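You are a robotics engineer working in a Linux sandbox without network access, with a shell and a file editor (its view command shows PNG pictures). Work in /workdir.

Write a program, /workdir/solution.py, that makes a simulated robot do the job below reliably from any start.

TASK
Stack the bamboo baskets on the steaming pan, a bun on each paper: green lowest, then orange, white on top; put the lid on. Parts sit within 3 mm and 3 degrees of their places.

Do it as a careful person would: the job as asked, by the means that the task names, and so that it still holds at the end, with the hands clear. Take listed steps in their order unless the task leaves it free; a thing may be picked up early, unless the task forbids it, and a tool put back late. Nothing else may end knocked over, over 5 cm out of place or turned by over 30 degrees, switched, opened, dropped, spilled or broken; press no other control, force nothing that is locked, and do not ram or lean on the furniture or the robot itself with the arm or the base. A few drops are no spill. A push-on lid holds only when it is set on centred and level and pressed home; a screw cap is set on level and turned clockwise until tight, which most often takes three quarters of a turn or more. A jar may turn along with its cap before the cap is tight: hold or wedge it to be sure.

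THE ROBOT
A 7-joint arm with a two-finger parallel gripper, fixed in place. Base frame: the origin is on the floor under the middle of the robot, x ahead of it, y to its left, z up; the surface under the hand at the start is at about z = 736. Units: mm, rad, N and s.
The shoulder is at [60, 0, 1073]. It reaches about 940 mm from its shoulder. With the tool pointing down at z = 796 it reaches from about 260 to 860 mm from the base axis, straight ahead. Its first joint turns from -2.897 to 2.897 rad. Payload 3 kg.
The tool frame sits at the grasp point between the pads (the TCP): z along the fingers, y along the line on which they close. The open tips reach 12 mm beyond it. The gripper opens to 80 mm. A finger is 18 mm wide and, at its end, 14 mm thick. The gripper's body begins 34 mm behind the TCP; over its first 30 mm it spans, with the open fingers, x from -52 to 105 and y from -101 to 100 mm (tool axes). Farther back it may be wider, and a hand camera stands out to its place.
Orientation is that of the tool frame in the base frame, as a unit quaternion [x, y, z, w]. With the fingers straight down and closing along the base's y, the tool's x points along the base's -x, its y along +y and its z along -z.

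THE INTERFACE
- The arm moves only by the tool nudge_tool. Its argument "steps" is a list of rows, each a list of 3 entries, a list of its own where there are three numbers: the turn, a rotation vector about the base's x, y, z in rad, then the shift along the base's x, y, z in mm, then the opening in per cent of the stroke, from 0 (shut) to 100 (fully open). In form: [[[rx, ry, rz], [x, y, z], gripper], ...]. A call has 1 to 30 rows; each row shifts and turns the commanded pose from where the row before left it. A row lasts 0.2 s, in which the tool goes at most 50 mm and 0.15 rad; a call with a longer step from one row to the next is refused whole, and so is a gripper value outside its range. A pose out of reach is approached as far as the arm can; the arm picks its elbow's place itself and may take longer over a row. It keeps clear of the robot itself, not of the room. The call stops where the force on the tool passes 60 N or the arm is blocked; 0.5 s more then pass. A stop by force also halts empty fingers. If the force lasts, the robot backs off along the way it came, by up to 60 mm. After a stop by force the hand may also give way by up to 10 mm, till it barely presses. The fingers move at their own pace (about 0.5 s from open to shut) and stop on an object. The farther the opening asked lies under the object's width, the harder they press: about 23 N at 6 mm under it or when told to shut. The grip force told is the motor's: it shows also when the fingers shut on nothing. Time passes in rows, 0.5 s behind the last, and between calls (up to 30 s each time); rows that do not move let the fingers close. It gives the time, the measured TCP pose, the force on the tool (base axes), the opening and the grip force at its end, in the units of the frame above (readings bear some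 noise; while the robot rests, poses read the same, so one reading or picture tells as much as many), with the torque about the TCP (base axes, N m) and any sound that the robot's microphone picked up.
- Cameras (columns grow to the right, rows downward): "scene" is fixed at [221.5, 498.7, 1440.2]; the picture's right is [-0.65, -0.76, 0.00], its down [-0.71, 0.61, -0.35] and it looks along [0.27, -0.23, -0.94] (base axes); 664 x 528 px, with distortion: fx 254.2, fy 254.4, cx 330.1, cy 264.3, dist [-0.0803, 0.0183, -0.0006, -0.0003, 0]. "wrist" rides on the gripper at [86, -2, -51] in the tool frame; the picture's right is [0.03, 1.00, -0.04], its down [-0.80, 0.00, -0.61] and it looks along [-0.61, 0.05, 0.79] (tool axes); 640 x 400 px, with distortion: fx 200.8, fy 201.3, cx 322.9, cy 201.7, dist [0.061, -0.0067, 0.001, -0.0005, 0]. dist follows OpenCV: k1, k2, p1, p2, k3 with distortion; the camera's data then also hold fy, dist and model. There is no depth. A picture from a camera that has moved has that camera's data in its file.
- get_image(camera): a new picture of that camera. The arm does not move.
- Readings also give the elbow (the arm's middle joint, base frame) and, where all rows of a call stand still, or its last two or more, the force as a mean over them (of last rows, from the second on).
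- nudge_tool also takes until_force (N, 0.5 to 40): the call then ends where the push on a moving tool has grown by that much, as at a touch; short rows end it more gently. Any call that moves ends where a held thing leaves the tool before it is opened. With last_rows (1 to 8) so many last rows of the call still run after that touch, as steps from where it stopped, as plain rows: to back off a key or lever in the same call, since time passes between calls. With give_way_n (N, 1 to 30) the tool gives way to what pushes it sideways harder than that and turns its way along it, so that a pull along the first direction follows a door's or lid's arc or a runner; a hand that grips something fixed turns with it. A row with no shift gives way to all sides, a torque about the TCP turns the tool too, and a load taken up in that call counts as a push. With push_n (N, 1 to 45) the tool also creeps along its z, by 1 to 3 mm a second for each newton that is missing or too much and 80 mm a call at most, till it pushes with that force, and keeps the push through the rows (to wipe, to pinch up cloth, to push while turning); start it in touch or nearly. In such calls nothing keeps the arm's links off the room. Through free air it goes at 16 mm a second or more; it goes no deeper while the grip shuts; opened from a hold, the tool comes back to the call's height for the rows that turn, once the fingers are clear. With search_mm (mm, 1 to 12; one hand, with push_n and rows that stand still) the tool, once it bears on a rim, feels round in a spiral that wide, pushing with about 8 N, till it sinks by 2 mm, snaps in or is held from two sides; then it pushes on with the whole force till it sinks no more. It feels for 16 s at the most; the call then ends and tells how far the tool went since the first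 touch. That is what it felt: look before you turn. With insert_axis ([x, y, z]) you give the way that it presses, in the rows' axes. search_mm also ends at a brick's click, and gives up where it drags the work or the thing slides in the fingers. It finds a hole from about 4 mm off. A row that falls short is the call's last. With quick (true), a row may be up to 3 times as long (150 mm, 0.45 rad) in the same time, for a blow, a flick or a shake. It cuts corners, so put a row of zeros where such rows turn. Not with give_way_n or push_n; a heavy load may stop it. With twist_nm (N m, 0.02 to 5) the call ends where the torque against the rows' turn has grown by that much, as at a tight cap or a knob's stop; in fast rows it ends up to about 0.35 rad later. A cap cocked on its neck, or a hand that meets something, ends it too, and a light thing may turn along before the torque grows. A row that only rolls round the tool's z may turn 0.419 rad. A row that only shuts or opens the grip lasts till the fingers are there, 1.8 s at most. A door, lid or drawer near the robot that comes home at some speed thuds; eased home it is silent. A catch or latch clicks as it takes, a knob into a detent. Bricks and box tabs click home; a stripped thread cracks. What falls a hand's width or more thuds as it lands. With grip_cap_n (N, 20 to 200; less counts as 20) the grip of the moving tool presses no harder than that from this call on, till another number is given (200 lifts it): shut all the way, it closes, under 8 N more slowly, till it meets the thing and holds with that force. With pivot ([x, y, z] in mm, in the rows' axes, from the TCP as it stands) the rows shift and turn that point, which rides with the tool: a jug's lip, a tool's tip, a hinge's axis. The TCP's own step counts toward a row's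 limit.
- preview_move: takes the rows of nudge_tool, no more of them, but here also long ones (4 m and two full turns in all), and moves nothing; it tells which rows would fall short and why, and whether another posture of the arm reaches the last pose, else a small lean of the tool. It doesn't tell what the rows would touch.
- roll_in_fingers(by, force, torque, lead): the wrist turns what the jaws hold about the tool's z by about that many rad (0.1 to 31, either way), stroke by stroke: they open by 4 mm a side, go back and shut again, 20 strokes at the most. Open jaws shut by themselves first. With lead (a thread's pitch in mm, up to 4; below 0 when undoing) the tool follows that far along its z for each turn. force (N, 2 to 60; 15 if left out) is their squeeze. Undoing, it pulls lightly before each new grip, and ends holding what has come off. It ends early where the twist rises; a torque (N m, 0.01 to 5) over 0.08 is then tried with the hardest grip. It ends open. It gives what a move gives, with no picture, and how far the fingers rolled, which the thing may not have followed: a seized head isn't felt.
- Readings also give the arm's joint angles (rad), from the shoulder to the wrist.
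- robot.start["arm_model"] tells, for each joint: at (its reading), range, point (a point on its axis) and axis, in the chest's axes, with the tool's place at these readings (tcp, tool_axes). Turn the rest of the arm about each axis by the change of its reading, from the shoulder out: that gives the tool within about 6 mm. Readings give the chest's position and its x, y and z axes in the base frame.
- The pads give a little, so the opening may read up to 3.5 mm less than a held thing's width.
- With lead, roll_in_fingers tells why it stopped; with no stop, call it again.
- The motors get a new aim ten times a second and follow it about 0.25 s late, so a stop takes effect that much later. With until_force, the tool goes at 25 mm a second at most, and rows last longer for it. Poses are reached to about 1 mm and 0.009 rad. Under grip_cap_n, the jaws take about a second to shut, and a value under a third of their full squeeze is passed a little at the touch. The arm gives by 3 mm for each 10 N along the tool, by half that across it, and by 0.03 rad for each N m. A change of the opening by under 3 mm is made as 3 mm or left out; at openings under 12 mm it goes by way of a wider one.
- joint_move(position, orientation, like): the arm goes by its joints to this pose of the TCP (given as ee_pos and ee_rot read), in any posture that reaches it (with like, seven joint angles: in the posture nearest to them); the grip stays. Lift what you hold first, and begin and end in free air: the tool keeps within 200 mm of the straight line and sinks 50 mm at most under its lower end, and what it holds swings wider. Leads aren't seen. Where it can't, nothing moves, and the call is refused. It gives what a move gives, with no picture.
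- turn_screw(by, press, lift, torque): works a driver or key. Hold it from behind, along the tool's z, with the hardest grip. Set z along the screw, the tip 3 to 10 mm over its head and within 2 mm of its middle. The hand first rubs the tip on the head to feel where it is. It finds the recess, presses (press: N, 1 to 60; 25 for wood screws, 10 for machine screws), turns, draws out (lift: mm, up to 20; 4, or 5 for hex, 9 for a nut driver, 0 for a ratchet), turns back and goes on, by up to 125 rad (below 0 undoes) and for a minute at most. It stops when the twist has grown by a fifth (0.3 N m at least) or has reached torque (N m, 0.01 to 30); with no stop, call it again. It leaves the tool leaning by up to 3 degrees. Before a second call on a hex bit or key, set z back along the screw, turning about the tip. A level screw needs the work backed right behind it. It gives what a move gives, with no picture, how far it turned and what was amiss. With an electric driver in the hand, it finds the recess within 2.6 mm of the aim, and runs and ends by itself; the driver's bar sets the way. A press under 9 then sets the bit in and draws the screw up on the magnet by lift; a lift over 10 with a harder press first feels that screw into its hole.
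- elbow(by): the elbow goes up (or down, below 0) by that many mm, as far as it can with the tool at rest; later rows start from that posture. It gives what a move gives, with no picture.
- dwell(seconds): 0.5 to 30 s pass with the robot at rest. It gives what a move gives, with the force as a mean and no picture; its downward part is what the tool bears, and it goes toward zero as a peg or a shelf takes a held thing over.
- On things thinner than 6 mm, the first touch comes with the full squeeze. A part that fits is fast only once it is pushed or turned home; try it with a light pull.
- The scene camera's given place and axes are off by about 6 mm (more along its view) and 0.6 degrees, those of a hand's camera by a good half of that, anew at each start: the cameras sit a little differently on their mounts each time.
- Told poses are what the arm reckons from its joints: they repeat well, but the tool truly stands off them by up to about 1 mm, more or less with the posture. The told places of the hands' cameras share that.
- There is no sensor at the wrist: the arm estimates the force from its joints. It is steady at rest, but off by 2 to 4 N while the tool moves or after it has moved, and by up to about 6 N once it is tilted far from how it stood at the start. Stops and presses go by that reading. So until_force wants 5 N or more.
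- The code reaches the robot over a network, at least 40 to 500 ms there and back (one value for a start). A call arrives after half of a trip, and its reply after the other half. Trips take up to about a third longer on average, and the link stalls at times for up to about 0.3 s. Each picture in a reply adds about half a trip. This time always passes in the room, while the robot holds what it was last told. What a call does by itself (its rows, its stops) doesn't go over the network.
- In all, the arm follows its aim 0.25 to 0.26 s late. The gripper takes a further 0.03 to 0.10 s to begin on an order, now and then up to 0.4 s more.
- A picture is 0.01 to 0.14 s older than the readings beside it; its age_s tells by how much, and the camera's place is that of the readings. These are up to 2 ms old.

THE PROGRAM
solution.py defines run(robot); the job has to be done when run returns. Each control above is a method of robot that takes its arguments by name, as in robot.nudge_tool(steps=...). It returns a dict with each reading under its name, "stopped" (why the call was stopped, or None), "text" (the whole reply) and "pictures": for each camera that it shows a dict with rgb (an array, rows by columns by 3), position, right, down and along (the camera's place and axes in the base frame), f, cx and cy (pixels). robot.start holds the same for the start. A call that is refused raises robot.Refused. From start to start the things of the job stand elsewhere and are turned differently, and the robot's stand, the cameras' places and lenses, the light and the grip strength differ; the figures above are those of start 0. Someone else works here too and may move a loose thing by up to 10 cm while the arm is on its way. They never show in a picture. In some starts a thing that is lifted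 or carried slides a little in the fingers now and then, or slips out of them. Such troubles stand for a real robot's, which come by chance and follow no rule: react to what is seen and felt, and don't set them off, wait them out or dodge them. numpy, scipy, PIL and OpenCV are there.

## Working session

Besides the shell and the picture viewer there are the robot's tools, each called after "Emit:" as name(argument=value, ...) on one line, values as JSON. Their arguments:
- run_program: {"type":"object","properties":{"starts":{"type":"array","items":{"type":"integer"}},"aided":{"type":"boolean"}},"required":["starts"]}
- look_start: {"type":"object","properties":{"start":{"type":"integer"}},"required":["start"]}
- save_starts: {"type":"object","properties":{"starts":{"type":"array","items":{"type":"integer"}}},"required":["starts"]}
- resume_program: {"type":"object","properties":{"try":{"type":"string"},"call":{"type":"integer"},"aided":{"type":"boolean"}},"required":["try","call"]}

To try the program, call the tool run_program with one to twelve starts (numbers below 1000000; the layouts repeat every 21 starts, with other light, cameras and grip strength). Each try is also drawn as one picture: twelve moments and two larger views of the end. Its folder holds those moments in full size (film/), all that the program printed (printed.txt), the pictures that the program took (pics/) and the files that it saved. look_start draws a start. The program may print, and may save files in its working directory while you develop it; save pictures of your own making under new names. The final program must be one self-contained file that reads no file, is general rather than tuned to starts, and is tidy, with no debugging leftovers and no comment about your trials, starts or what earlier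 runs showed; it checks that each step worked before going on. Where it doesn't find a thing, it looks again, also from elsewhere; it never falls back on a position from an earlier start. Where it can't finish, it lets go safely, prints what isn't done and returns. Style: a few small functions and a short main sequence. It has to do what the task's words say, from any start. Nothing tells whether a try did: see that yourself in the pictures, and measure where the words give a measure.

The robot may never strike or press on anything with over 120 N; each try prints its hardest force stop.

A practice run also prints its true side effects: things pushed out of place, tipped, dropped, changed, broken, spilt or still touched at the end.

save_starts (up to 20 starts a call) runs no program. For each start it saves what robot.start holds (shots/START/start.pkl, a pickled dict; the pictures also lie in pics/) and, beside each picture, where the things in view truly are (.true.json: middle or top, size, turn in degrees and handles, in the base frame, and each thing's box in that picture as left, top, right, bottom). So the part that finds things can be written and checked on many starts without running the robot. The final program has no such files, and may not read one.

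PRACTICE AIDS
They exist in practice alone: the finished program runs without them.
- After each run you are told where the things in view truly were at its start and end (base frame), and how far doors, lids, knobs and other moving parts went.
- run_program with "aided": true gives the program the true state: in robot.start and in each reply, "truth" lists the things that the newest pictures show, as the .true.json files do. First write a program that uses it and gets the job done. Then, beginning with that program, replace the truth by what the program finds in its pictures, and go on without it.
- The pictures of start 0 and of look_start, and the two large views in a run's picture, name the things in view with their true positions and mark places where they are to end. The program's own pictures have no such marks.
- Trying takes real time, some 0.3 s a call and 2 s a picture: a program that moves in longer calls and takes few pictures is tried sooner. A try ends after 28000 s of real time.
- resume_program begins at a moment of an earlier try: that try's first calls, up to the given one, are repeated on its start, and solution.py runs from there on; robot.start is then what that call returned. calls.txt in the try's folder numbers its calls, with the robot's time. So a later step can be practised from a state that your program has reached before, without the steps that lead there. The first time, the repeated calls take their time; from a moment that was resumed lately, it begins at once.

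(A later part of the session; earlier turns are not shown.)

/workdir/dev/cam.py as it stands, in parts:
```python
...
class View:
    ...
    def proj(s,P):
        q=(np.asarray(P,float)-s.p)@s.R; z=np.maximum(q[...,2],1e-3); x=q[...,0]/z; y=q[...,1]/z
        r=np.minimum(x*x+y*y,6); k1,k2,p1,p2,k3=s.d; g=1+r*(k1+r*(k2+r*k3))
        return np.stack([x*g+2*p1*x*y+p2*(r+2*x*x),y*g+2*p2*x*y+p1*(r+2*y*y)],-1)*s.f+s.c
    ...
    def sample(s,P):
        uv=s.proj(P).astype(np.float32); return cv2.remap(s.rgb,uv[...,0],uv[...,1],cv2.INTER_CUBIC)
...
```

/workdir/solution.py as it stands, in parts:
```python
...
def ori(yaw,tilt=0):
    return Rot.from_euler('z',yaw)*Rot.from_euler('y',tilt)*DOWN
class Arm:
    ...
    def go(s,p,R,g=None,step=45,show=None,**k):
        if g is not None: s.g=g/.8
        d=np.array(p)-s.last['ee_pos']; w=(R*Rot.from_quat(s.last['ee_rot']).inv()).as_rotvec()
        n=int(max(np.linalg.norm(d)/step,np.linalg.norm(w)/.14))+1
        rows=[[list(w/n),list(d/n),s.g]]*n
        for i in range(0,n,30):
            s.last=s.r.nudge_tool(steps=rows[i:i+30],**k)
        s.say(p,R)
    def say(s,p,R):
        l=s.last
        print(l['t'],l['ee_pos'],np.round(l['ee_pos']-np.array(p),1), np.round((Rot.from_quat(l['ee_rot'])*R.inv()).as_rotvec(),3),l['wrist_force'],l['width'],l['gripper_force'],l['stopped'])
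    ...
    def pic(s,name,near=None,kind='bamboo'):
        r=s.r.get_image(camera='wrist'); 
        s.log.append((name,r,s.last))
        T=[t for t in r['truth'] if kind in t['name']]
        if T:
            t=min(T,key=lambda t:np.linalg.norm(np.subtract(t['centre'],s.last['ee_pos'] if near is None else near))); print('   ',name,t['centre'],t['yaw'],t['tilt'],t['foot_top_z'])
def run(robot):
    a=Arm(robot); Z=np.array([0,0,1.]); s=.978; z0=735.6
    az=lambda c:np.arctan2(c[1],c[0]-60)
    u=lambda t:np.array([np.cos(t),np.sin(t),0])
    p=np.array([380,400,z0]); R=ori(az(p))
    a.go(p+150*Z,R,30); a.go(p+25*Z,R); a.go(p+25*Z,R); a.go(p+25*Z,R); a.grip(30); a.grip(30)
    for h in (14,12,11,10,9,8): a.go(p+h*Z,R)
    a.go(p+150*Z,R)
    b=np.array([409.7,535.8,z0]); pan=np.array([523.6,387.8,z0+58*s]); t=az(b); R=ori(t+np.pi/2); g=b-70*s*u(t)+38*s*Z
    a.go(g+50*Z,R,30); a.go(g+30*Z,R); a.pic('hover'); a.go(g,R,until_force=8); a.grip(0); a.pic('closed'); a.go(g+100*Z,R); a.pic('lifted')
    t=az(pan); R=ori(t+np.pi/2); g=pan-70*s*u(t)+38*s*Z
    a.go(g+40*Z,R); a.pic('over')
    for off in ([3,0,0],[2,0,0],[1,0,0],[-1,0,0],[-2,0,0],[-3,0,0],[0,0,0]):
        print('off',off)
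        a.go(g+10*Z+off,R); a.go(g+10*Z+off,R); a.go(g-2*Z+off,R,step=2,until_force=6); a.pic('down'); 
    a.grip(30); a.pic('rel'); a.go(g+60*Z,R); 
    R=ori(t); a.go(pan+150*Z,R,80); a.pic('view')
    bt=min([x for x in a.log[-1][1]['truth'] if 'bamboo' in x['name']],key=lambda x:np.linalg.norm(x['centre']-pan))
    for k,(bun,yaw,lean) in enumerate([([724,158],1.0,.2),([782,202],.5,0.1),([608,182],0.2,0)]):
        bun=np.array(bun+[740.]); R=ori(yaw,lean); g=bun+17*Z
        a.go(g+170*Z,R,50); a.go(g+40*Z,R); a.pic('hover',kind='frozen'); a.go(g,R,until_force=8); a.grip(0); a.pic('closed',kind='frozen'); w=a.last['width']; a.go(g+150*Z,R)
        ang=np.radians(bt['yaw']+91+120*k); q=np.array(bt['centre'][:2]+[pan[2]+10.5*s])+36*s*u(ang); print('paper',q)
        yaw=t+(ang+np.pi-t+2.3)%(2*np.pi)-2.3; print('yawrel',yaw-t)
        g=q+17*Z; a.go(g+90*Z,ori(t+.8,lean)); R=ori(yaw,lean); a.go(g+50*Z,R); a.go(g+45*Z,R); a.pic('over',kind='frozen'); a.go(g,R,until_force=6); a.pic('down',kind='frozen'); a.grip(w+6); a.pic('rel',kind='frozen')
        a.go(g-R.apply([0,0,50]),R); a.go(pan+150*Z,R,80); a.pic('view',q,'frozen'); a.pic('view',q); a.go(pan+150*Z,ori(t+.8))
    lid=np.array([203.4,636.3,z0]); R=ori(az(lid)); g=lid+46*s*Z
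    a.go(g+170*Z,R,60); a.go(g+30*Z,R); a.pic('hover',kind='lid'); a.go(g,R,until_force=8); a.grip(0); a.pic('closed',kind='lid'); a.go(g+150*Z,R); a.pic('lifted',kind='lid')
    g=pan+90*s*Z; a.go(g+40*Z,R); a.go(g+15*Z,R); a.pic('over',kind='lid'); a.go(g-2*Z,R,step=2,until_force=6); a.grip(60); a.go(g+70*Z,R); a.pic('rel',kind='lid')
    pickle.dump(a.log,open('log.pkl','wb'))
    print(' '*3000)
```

View /workdir/dev/v1.png

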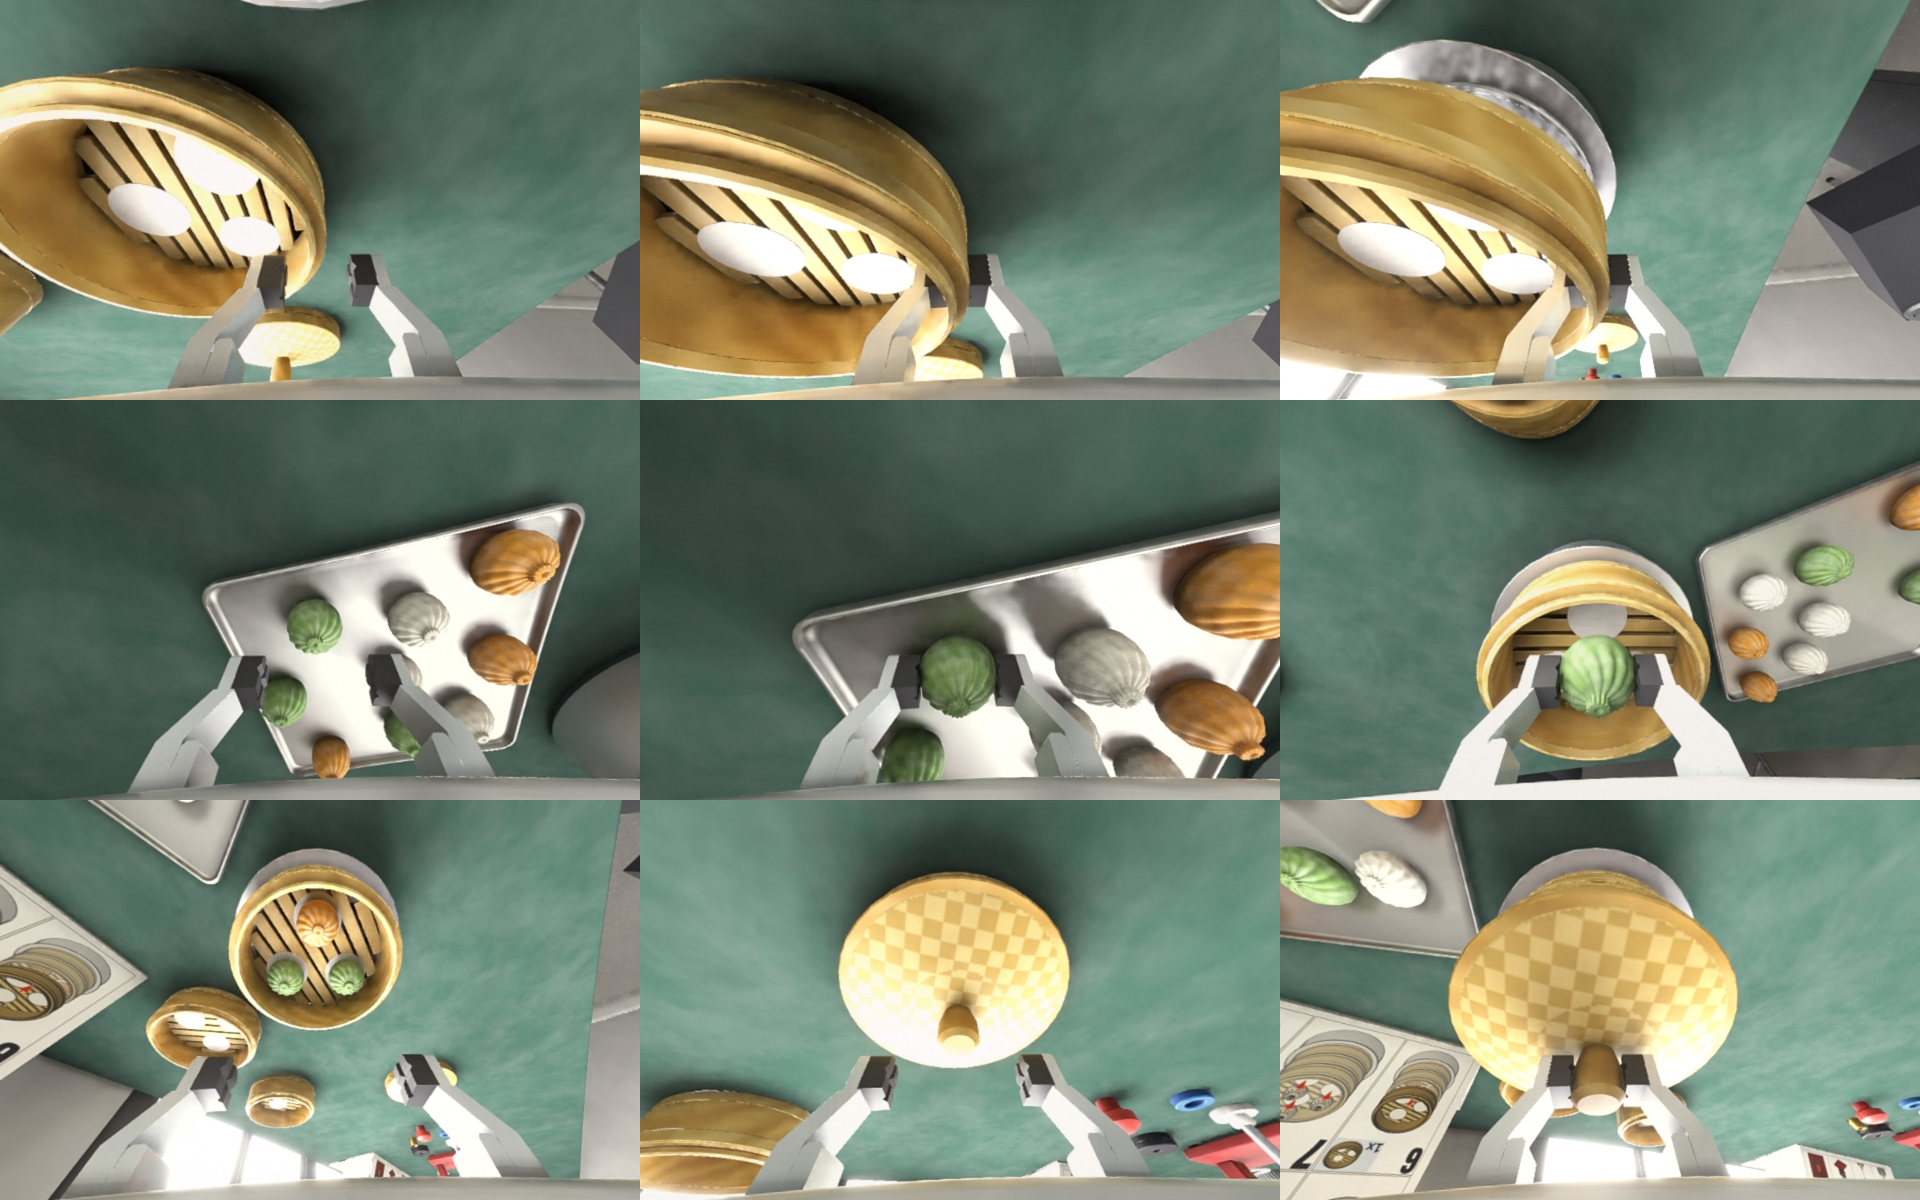

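```bash
cd /workdir; cp solution.py dev/probe.py; python3 - <<'E'
s=open('solution.py').read()
s=s.replace("        s.say(p,R)\n    def say","    def say")
s=s[:s.index("        T=[t for t in r['truth']")]
s+='''
def run(robot):
    a=Arm(robot); T=robot.start['truth']; Z=np.array([0,0,1.])
    f=lambda n:[np.array(t['centre']) for t in T if n in t['name']]
    az=lambda c:np.arctan2(c[1],c[0]-60)
    u=lambda t:np.array([np.cos(t),np.sin(t),0])
    S=np.array([60,0,0.]); rad=lambda c:np.hypot(c[0]-60,c[1])
    pan=f('pan')[0]; tray=np.mean(f('frozen'),0)
    def view(name,c,yaw,tilt,dist):
        R=ori(az(c)+yaw,tilt); al=R.apply([-.4,0,.917]); p=c-al*dist-R.apply([89,0,-52])
        p=p-u(az(p))*max(0,rad(p)-770)
        a.go(p,R); a.pic(name)
    for d in (.55,0,-.55):
        t=az(pan)+d; a.go(S+430*u(t)+1100*Z,ori(t)); a.pic('survey')
    view('tray',tray,0,0,220)
    view('bun',f('white')[0],0,0,150)
    for yaw,tilt,d in [(-1.3,0,230),(0,-.4,210),(0,.4,230),(1.3,-.3,210),(2.6,0,190)]:
        view('pan',pan+[0,0,27],yaw,tilt,d)
    a.go(pan+200*Z,ori(az(pan)+1.3))
    view('basket',max(f('bamboo'),key=rad)+20*Z,1.57,0,200)
    view('lid',f('lid')[0],0,0,200)
    pickle.dump([('start',robot.start,robot.start)]+a.log,open('log.pkl','wb'))
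'''
open('solution.py','w').write(s)
E
```

```text
(no output)
```

Emit:
run_program(starts=[6,10,13,17,22,23,28,24], aided=true)

```text
start 6: the program ran to its end; ended at 38 s after 25 calls; force stops 0; side effects: none; picture: runs/006_start6/film.png
truly, at the start (base frame, mm): steaming pan middle [376.0, 548.0, 768.0], turned -37.0 degrees; small bamboo basket middle [223.0, 663.0, 760.0], turned -21.0 degrees; frozen green bun middle [527.0, 495.0, 754.0], turned 12.0 degrees; frozen green bun middle [510.0, 365.0, 754.0], turned -25.0 degrees; frozen green bun middle [638.0, 323.0, 754.0], turned -1.0 degrees; small bamboo basket middle [257.0, 844.0, 760.0], turned -126.0 degrees; frozen orange bun middle [674.0, 458.0, 754.0], turned -31.0 degrees; frozen orange bun middle [520.0, 424.0, 754.0], turned -36.0 degrees; frozen orange bun middle [622.0, 472.0, 754.0], turned 88.0 degrees; small bamboo basket middle [419.0, 785.0, 760.0], turned 121.0 degrees; frozen white bun middle [574.0, 372.0, 754.0], turned 22.0 degrees; frozen white bun middle [588.0, 424.0, 754.0], turned -99.0 degrees; frozen white bun middle [642.0, 395.0, 754.0], turned -120.0 degrees; woven basket lid middle [26.0, 725.0, 763.0], turned -47.0 degrees; soup bun tray middle [598.0, 424.0, 740.0], turned -15.0 degrees
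truly, at the end (base frame, mm): steaming pan middle [376.0, 548.0, 768.0], turned -37.0 degrees; small bamboo basket middle [223.0, 663.0, 760.0], turned -21.0 degrees; frozen green bun middle [527.0, 495.0, 754.0], turned 12.0 degrees; frozen green bun middle [510.0, 365.0, 754.0], turned -25.0 degrees; frozen green bun middle [638.0, 323.0, 754.0], turned -1.0 degrees; small bamboo basket middle [257.0, 844.0, 760.0], turned -126.0 degrees; frozen orange bun middle [674.0, 458.0, 754.0], turned -31.0 degrees; frozen orange bun middle [520.0, 424.0, 754.0], turned -36.0 degrees; frozen orange bun middle [622.0, 472.0, 754.0], turned 88.0 degrees; small bamboo basket middle [419.0, 785.0, 760.0], turned 121.0 degrees; frozen white bun middle [574.0, 372.0, 754.0], turned 22.0 degrees; frozen white bun middle [588.0, 424.0, 754.0], turned -99.0 degrees; frozen white bun middle [642.0, 395.0, 754.0], turned -120.0 degrees; woven basket lid middle [26.0, 725.0, 763.0], turned -47.0 degrees; red piston grip middle [-170.0, 929.0, 750.0], turned -32.0 degrees; blue piston ring middle [-264.0, 929.0, 738.0]

start 10: the program ran to its end; ended at 36 s after 25 calls; force stops 0; side effects: none; picture: runs/006_start10/film.png
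truly, at the start (base frame, mm): steaming pan middle [468.0, 326.0, 776.0], turned -56.0 degrees; small bamboo basket middle [328.0, 507.0, 769.0], turned -34.0 degrees; frozen green bun middle [825.0, 93.0, 763.0], turned -176.0 degrees; frozen green bun middle [713.0, 277.0, 763.0], turned -110.0 degrees; frozen green bun middle [863.0, 215.0, 763.0], turned -23.0 degrees; small bamboo basket middle [643.0, 552.0, 769.0], turned 109.0 degrees; frozen orange bun middle [768.0, 176.0, 763.0], turned -96.0 degrees; frozen orange bun middle [819.0, 168.0, 763.0], turned -99.0 degrees; frozen orange bun middle [672.0, 135.0, 763.0], turned -128.0 degrees; small bamboo basket middle [310.0, 703.0, 769.0], turned 49.0 degrees; frozen white bun middle [729.0, 132.0, 763.0], turned -56.0 degrees; frozen white bun middle [789.0, 273.0, 763.0], turned 82.0 degrees; frozen white bun middle [695.0, 228.0, 763.0], turned 171.0 degrees; woven basket lid middle [517.0, 756.0, 772.0], turned -74.0 degrees
truly, at the end (base frame, mm): steaming pan middle [468.0, 326.0, 776.0], turned -56.0 degrees; small bamboo basket middle [328.0, 507.0, 769.0], turned -34.0 degrees; frozen green bun middle [825.0, 93.0, 763.0], turned -176.0 degrees; frozen green bun middle [713.0, 277.0, 763.0], turned -110.0 degrees; frozen green bun middle [863.0, 215.0, 763.0], turned -23.0 degrees; small bamboo basket middle [643.0, 552.0, 769.0], turned 109.0 degrees; frozen orange bun middle [768.0, 176.0, 763.0], turned -96.0 degrees; frozen orange bun middle [819.0, 168.0, 763.0], turned -99.0 degrees; frozen orange bun middle [672.0, 135.0, 763.0], turned -128.0 degrees; small bamboo basket middle [310.0, 703.0, 769.0], turned 49.0 degrees; frozen white bun middle [729.0, 132.0, 763.0], turned -56.0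 degrees; frozen white bun middle [789.0, 273.0, 763.0], turned 82.0 degrees; frozen white bun middle [695.0, 228.0, 763.0], turned 171.0 degrees; woven basket lid middle [517.0, 756.0, 772.0], turned -74.0 degrees

start 13: the program ran to its end; ended at 39 s after 25 calls; force stops 0; side effects: none; picture: runs/006_start13/film.png
truly, at the start (base frame, mm): steaming pan middle [573.0, 264.0, 767.0], turned -41.0 degrees; small bamboo basket middle [445.0, 413.0, 760.0], turned 140.0 degrees; frozen green bun middle [816.0, 119.0, 753.0], turned 82.0 degrees; frozen green bun middle [777.0, 177.0, 753.0], turned 165.0 degrees; frozen green bun middle [799.0, 31.0, 753.0], turned 94.0 degrees; small bamboo basket middle [740.0, 482.0, 760.0], turned -56.0 degrees; frozen orange bun middle [690.0, 36.0, 753.0], turned -154.0 degrees; frozen orange bun middle [760.0, 95.0, 753.0], turned 36.0 degrees; frozen orange bun middle [753.0, -30.0, 753.0], turned 78.0 degrees; small bamboo basket middle [263.0, 522.0, 760.0], turned 49.0 degrees; frozen white bun middle [857.0, 75.0, 753.0], turned 135.0 degrees; frozen white bun middle [708.0, 102.0, 753.0], turned 120.0 degrees; frozen white bun middle [641.0, 64.0, 753.0], turned -20.0 degrees; woven basket lid middle [574.0, 642.0, 762.0], turned -37.0 degrees; soup bun tray middle [753.0, 66.0, 739.0], turned -51.0 degrees
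truly, at the end (base frame, mm): small bamboo basket middle [445.0, 413.0, 760.0], turned 140.0 degrees; small bamboo basket middle [740.0, 482.0, 760.0], turned -56.0 degrees; small bamboo basket middle [263.0, 522.0, 760.0], turned 49.0 degrees; frozen white bun middle [857.0, 75.0, 753.0], turned 135.0 degrees; woven basket lid middle [574.0, 642.0, 762.0], turned -37.0 degrees; red piston grip middle [200.0, 822.0, 750.0], turned -51.0 degrees

start 17: the program ran to its end; ended at 39 s after 25 calls; force stops 0; side effects: none; picture: runs/006_start17/film.png
truly, at the start (base frame, mm): steaming pan middle [533.0, -349.0, 761.0], turned -138.0 degrees; small bamboo basket middle [645.0, -172.0, 755.0], turned -112.0 degrees; frozen green bun middle [435.0, -578.0, 749.0], turned -34.0 degrees; frozen green bun middle [497.0, -611.0, 749.0], turned 18.0 degrees; frozen green bun middle [452.0, -669.0, 749.0], turned 15.0 degrees; small bamboo basket middle [858.0, -260.0, 755.0], turned -114.0 degrees; frozen orange bun middle [408.0, -699.0, 749.0], turned -93.0 degrees; frozen orange bun middle [331.0, -655.0, 749.0], turned 140.0 degrees; frozen orange bun middle [361.0, -517.0, 749.0], turned -135.0 degrees; small bamboo basket middle [649.0, 72.0, 755.0], turned -45.0 degrees; frozen white bun middle [271.0, -627.0, 749.0], turned -29.0 degrees; frozen white bun middle [388.0, -628.0, 749.0], turned -35.0 degrees; frozen white bun middle [347.0, -579.0, 749.0], turned -48.0 degrees; woven basket lid middle [756.0, -410.0, 757.0], turned -141.0 degrees
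truly, at the end (base frame, mm): steaming pan middle [533.0, -349.0, 761.0], turned -138.0 degrees; small bamboo basket middle [645.0, -172.0, 755.0], turned -112.0 degrees; frozen green bun middle [435.0, -578.0, 749.0], turned -34.0 degrees; frozen green bun middle [497.0, -611.0, 749.0], turned 18.0 degrees; frozen green bun middle [452.0, -669.0, 749.0], turned 15.0 degrees; small bamboo basket middle [858.0, -260.0, 755.0], turned -114.0 degrees; frozen orange bun middle [408.0, -699.0, 749.0], turned -93.0 degrees; frozen orange bun middle [331.0, -655.0, 749.0], turned 140.0 degrees; frozen orange bun middle [361.0, -517.0, 749.0], turned -135.0 degrees; small bamboo basket middle [649.0, 72.0, 755.0], turned -45.0 degrees; frozen white bun middle [271.0, -627.0, 749.0], turned -29.0 degrees; frozen white bun middle [388.0, -628.0, 749.0], turned -35.0 degrees; frozen white bun middle [347.0, -579.0, 749.0], turned -48.0 degrees; woven basket lid middle [756.0, -410.0, 757.0], turned -141.0 degrees; steamer leaflet middle [666.0, -761.0, 871.0], turned -125.0 degrees; soup bun tray middle [386.0, -618.0, 736.0], turned -131.0 degrees

start 22: the program ran to its end; ended at 32 s after 25 calls; force stops 0; side effects: none; picture: runs/006_start22/film.png
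truly, at the start (base frame, mm): steaming pan middle [570.0, -69.0, 764.0], turned -79.0 degrees; small bamboo basket middle [556.0, 126.0, 757.0], turned -89.0 degrees; frozen green bun middle [577.0, -335.0, 751.0], turned 136.0 degrees; frozen green bun middle [636.0, -334.0, 751.0], turned 66.0 degrees; frozen green bun middle [723.0, -391.0, 751.0], turned -176.0 degrees; small bamboo basket middle [767.0, 39.0, 757.0], turned 108.0 degrees; frozen orange bun middle [575.0, -396.0, 751.0], turned 153.0 degrees; frozen orange bun middle [652.0, -269.0, 751.0], turned 117.0 degrees; frozen orange bun middle [728.0, -303.0, 751.0], turned -178.0 degrees; small bamboo basket middle [489.0, 324.0, 757.0], turned 96.0 degrees; frozen white bun middle [578.0, -278.0, 751.0], turned -74.0 degrees; frozen white bun middle [663.0, -407.0, 751.0], turned -130.0 degrees; frozen white bun middle [703.0, -237.0, 751.0], turned 36.0 degrees; woven basket lid middle [814.0, 243.0, 759.0], turned -94.0 degrees
truly, at the end (base frame, mm): steaming pan middle [570.0, -69.0, 764.0], turned -79.0 degrees; small bamboo basket middle [556.0, 126.0, 757.0], turned -89.0 degrees; frozen green bun middle [577.0, -335.0, 751.0], turned 136.0 degrees; frozen green bun middle [636.0, -334.0, 751.0], turned 66.0 degrees; frozen green bun middle [723.0, -391.0, 751.0], turned -176.0 degrees; small bamboo basket middle [767.0, 39.0, 757.0], turned 108.0 degrees; frozen orange bun middle [575.0, -396.0, 751.0], turned 153.0 degrees; frozen orange bun middle [652.0, -269.0, 751.0], turned 117.0 degrees; frozen orange bun middle [728.0, -303.0, 751.0], turned -178.0 degrees; small bamboo basket middle [489.0, 324.0, 757.0], turned 96.0 degrees; frozen white bun middle [578.0, -278.0, 751.0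], turned -74.0 degrees; frozen white bun middle [663.0, -407.0, 751.0], turned -130.0 degrees; frozen white bun middle [703.0, -237.0, 751.0], turned 36.0 degrees; woven basket lid middle [814.0, 243.0, 759.0], turned -94.0 degrees; red piston grip middle [608.0, 575.0, 747.0], turned -88.0 degrees

start 23: the program ran to its end; ended at 33 s after 25 calls; force stops 0; side effects: none; picture: runs/006_start23/film.png
truly, at the start (base frame, mm): steaming pan middle [448.0, 49.0, 772.0], turned -66.0 degrees; small bamboo basket middle [766.0, 192.0, 765.0], turned 109.0 degrees; frozen green bun middle [555.0, -238.0, 760.0], turned 95.0 degrees; frozen green bun middle [547.0, -149.0, 760.0], turned -125.0 degrees; frozen green bun middle [679.0, -191.0, 760.0], turned 18.0 degrees; small bamboo basket middle [701.0, 448.0, 765.0], turned -164.0 degrees; frozen orange bun middle [661.0, -138.0, 760.0], turned -53.0 degrees; frozen orange bun middle [603.0, -167.0, 760.0], turned 173.0 degrees; frozen orange bun middle [734.0, -287.0, 760.0], turned -148.0 degrees; small bamboo basket middle [391.0, 488.0, 765.0], turned -131.0 degrees; frozen white bun middle [611.0, -216.0, 760.0], turned 20.0 degrees; frozen white bun middle [650.0, -306.0, 760.0], turned -94.0 degrees; frozen white bun middle [590.0, -315.0, 760.0], turned 69.0 degrees; woven basket lid middle [414.0, 240.0, 768.0], turned 157.0 degrees
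truly, at the end (base frame, mm): steaming pan middle [448.0, 49.0, 772.0], turned -66.0 degrees; small bamboo basket middle [766.0, 192.0, 765.0], turned 109.0 degrees; frozen green bun middle [555.0, -238.0, 760.0], turned 95.0 degrees; frozen green bun middle [547.0, -149.0, 760.0], turned -125.0 degrees; frozen green bun middle [679.0, -191.0, 760.0], turned 18.0 degrees; small bamboo basket middle [701.0, 448.0, 765.0], turned -164.0 degrees; frozen orange bun middle [661.0, -138.0, 760.0], turned -53.0 degrees; frozen orange bun middle [603.0, -167.0, 760.0], turned 173.0 degrees; frozen orange bun middle [734.0, -287.0, 760.0], turned -148.0 degrees; small bamboo basket middle [391.0, 488.0, 765.0], turned -131.0 degrees; frozen white bun middle [611.0, -216.0, 760.0], turned 20.0 degrees; frozen white bun middle [650.0, -306.0, 760.0], turned -94.0 degrees; frozen white bun middle [590.0, -315.0, 760.0], turned 69.0 degrees; woven basket lid middle [414.0, 240.0, 768.0], turned 157.0 degrees

start 28: the program ran to its end; ended at 32 s after 25 calls; force stops 0; side effects: none; picture: runs/006_start28/film.png
truly, at the start (base frame, mm): steaming pan middle [570.0, -125.0, 776.0], turned -96.0 degrees; small bamboo basket middle [580.0, 95.0, 769.0], turned -71.0 degrees; frozen green bun middle [540.0, -373.0, 762.0], turned 81.0 degrees; frozen green bun middle [629.0, -466.0, 762.0], turned 72.0 degrees; frozen green bun middle [685.0, -459.0, 762.0], turned 11.0 degrees; small bamboo basket middle [812.0, 257.0, 769.0], turned -5.0 degrees; frozen orange bun middle [696.0, -304.0, 762.0], turned -145.0 degrees; frozen orange bun middle [604.0, -336.0, 762.0], turned 150.0 degrees; frozen orange bun middle [545.0, -318.0, 762.0],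 turned 173.0 degrees; small bamboo basket middle [833.0, -38.0, 769.0], turned 7.0 degrees; frozen white bun middle [630.0, -391.0, 762.0], turned 138.0 degrees; frozen white bun middle [544.0, -478.0, 762.0], turned 101.0 degrees; frozen white bun middle [691.0, -359.0, 762.0], turned -166.0 degrees; woven basket lid middle [466.0, 347.0, 772.0], turned -109.0 degrees; soup bun tray middle [620.0, -390.0, 748.0], turned -84.0 degrees
truly, at the end (base frame, mm): steaming pan middle [570.0, -125.0, 776.0], turned -96.0 degrees; small bamboo basket middle [580.0, 95.0, 769.0], turned -71.0 degrees; frozen green bun middle [540.0, -373.0, 762.0], turned 81.0 degrees; frozen green bun middle [629.0, -466.0, 762.0], turned 72.0 degrees; frozen green bun middle [685.0, -459.0, 762.0], turned 11.0 degrees; small bamboo basket middle [812.0, 257.0, 769.0], turned -5.0 degrees; frozen orange bun middle [696.0, -304.0, 762.0], turned -145.0 degrees; frozen orange bun middle [604.0, -336.0, 762.0], turned 150.0 degrees; frozen orange bun middle [545.0, -318.0, 762.0], turned 173.0 degrees; small bamboo basket middle [833.0, -38.0, 769.0], turned 7.0 degrees; frozen white bun middle [630.0, -391.0, 762.0], turned 138.0 degrees; frozen white bun middle [544.0, -478.0, 762.0], turned 101.0 degrees; frozen white bun middle [691.0, -359.0, 762.0], turned -166.0 degrees; woven basket lid middle [466.0, 347.0, 772.0], turned -109.0 degrees; red piston grip middle [599.0, 547.0, 759.0], turned -87.0 degrees; blue piston ring middle [545.0, 624.0, 746.0]

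start 24: the program ran to its end; ended at 37 s after 25 calls; force stops 0; side effects: none; picture: runs/006_start24/film.png
truly, at the start (base frame, mm): steaming pan middle [598.0, 293.0, 781.0], turned -68.0 degrees; small bamboo basket middle [369.0, 440.0, 774.0], turned 46.0 degrees; frozen green bun middle [800.0, 129.0, 768.0], turned -64.0 degrees; frozen green bun middle [737.0, 192.0, 768.0], turned -114.0 degrees; frozen green bun middle [743.0, 88.0, 768.0], turned 174.0 degrees; small bamboo basket middle [274.0, 693.0, 774.0], turned -43.0 degrees; frozen orange bun middle [778.0, 45.0, 768.0], turned -152.0 degrees; frozen orange bun middle [876.0, 115.0, 768.0], turned -121.0 degrees; frozen orange bun middle [704.0, 145.0, 768.0], turned -60.0 degrees; small bamboo basket middle [731.0, 481.0, 774.0], turned -67.0 degrees; frozen white bun middle [844.0, 161.0, 768.0], turned 20.0 degrees; frozen white bun middle [845.0, 71.0, 768.0], turned -46.0 degrees; frozen white bun middle [812.0, 203.0, 768.0], turned 90.0 degrees; woven basket lid middle [582.0, 581.0, 777.0], turned -39.0 degrees
truly, at the end (base frame, mm): steaming pan middle [598.0, 293.0, 781.0], turned -68.0 degrees; small bamboo basket middle [369.0, 440.0, 774.0], turned 46.0 degrees; small bamboo basket middle [274.0, 693.0, 774.0], turned -43.0 degrees; small bamboo basket middle [731.0, 481.0, 774.0], turned -67.0 degrees; woven basket lid middle [582.0, 581.0, 777.0], turned -39.0 degrees
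```

```bash
cd /workdir; ls runs; python3 - <<'E'
import pickle,cv2,numpy as np,glob
rows=[]
for f in sorted(glob.glob('runs/*/log.pkl'))[3:]:
    L=pickle.load(open(f,'rb'))
    rows.append(np.hstack([L[i][1]['pictures']['wrist']['rgb'][:320,60:580,::-1] for i in (2,4,7,13)]))
cv2.imwrite('dev/v1.png',cv2.resize(np.vstack(rows),None,fx=.75,fy=.75,interpolation=cv2.INTER_AREA))
E
```

```text
003_start0
004_start0
005_start0
006_start10
006_start13
006_start17
006_start22
006_start23
006_start24
006_start28
006_start6Traceback (most recent call last):
  File "<stdin>", line 5, in <module>
IndexError: list index out of range
```

View /workdir/dev/v1.png

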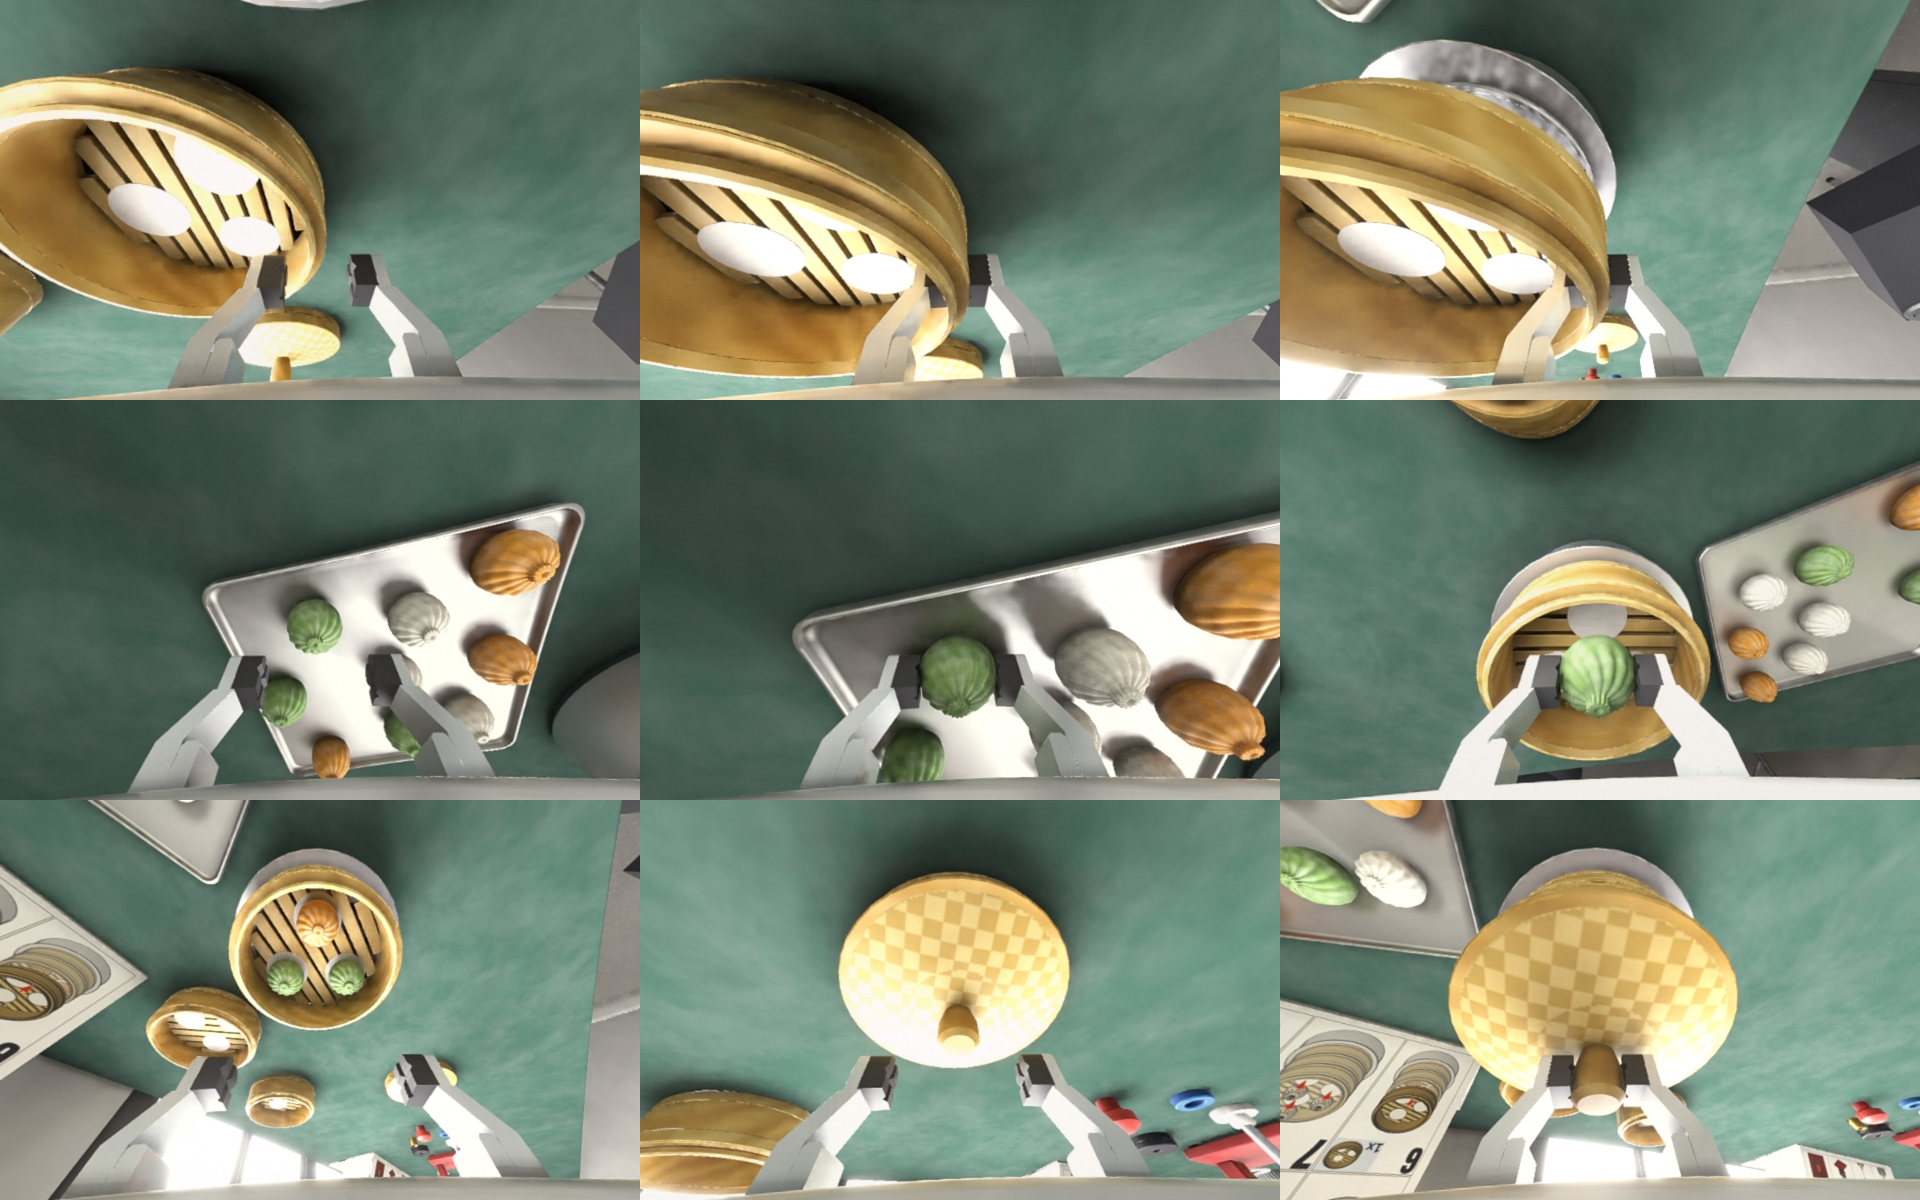

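```bash
cd /workdir; python3 - <<'E'
import pickle,cv2,numpy as np,glob
rows=[]
for f in sorted(glob.glob('runs/006*/log.pkl')):
    L=pickle.load(open(f,'rb'))
    rows.append(np.hstack([L[i][1]['pictures']['wrist']['rgb'][:290,a:640-a,::-1] for i,a in ((2,40),(4,120),(7,170),(11,150),(12,170))]))
cv2.imwrite('dev/v1.png',cv2.resize(np.vstack(rows),None,fx=.7,fy=.7,interpolation=cv2.INTER_AREA))
E
```

```text
(no output)
```

View /workdir/dev/v1.png

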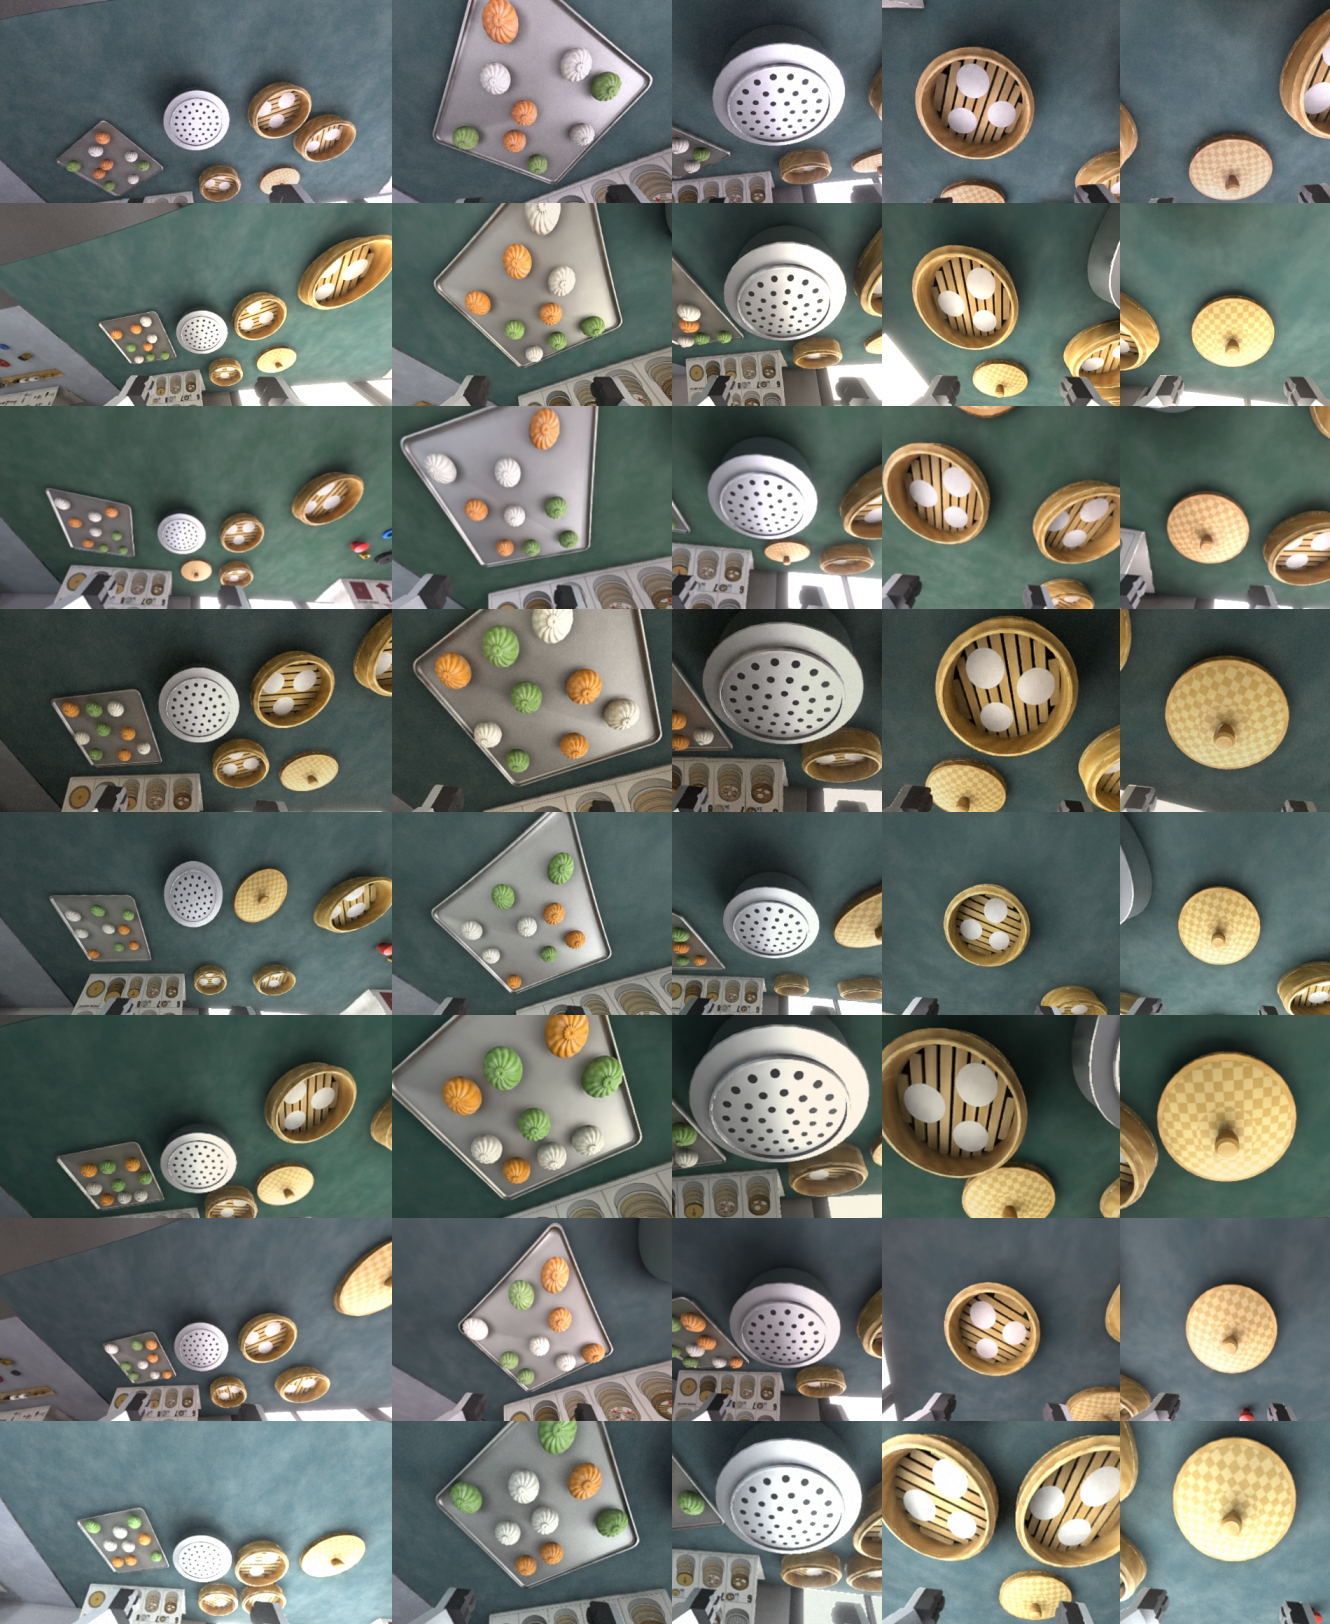

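```bash
cd /workdir; cat > dev/f.py <<'E'
from cam import *
fix=np.load('dev/fix0.npy')
L=pickle.load(open('runs/004_start0/log.pkl','rb'))[9:12]+pickle.load(open('runs/003_start0/log.pkl','rb'))[:5]+pickle.load(open('runs/004_start0/log.pkl','rb'))[:9]
V=[View(r['pictures']['wrist'],fix) for n,r,l in L]
s=.978; a=np.linspace(0,2*np.pi,120,endpoint=False)
from scipy.optimize import minimize
for c in ([627,253],[697,230],[664,301]):
    c=np.array(c+[739.8])
    W=[v for v in V if 20<v.proj(c)[0]<620 and 30<v.proj(c)[1]<240 and np.linalg.norm(v.p-c)<290]
    G=[np.log(v.rgb.astype(float).mean(2)+10) for v in W]
    def ring(v,g,c,r,z):
        uv=v.proj(c+s*np.c_[r*np.cos(a),r*np.sin(a),0*a+z]); return ndi.map_coordinates(g,[uv[:,1],uv[:,0]],order=1)
    sp=sum(abs(np.fft.rfft(ring(v,g,c,11,23))) for v,g in zip(W,G)); print(len(W),sp[8:20]); n=sp[8:20].argmax()+8
    h=lambda c,r,z:np.mean([np.fft.rfft(ring(v,g,c,r,z))[n] for v,g in zip(W,G)])/60
    x=minimize(lambda x:-abs(h(c+[x[0],x[1],0],11,x[2])),[0,0,23],method='Powell').x; c=c+[x[0],x[1],0]; print(x)
    for r in (4,6,8,10,12,14,16,17,18):
        z=max(np.arange(8,34,.25),key=lambda z:abs(h(c,r,z))); print((r,float(z),round(float(abs(h(c,r,z))),3),round(float(np.angle(h(c,r,z))),2)),end=' ')
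    print()
E
python3 dev/f.py
```

```text
7 [ 4.95  6.83  8.81 14.76 19.51 17.09 23.9   8.44  7.87  4.12  2.86  1.8 ]
[-0.3  -0.09 23.05]
(4, 26.0, 0.005, -0.95) (6, 33.5, 0.013, 2.07) (8, 25.0, 0.019, 1.76) (10, 23.75, 0.034, 1.79) (12, 22.5, 0.053, 1.36) (14, 20.5, 0.049, 0.5) (16, 20.5, 0.035, -0.23) (17, 17.5, 0.025, -0.72) (18, 33.5, 0.021, 1.35) 
4 [ 0.44  0.43  0.92  1.6   5.44 13.01  6.12  7.56  2.05  1.46  0.51  0.26]
[-0.02  0.02 24.11]
(4, 30.5, 0.003, 2.93) (6, 26.75, 0.015, 2.26) (8, 26.0, 0.032, 2.1) (10, 24.75, 0.049, 1.8) (12, 23.25, 0.061, 1.16) (14, 21.75, 0.058, 0.49) (16, 19.0, 0.052, -0.2) (17, 17.5, 0.037, -0.61) (18, 15.25, 0.016, -0.63) 
5 [ 1.63  1.25  2.11  6.43  8.42 15.75  8.41  8.17  3.34  2.11  0.99  0.44]
[ 0.12 -0.19 23.14]
(4, 25.5, 0.007, 1.75) (6, 25.5, 0.013, 2.47) (8, 25.0, 0.023, 2.59) (10, 23.75, 0.043, 2.28) (12, 22.75, 0.057, 1.69) (14, 21.25, 0.054, 0.97) (16, 18.75, 0.042, 0.21) (17, 18.75, 0.024, -0.43) (18, 18.0, 0.013, -1.36) 
```

```bash
cd /workdir; cat > dev/g.py <<'E'
from cam import *
fix=np.load('dev/fix0.npy')
L=pickle.load(open('runs/005_start0/log.pkl','rb'))
s=.978; a=np.linspace(0,2*np.pi,720,endpoint=False)
r=np.linspace(0,18.5,110); z=np.interp(r,[0,4,5,8,10,12,14,16,17,18,18.5],[30,30,27,25.5,24.3,23,21.3,19,17.5,15,11])
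rows=[]
for i,c in ((13,[724,158]),(20,[782,202]),(27,[608.5,182.5])):
    v=View(L[i][1]['pictures']['wrist'],fix); c=np.array(c+[739.8])
    P=c+s*np.stack([r[:,None]*np.cos(a),r[:,None]*np.sin(a),z[:,None]+0*a],-1)
    im=v.sample(P); u=v.proj(c+[0,0,15]).astype(int)
    rows.append(np.hstack([cv2.resize(im,(720,200)),cv2.resize(v.rgb[u[1]-36:u[1]+36,u[0]-36:u[0]+36],(200,200),interpolation=cv2.INTER_CUBIC)]))
cv2.imwrite('dev/v1.png',np.vstack(rows)[...,::-1])
E
python3 dev/g.py
```

```text
(no output)
```

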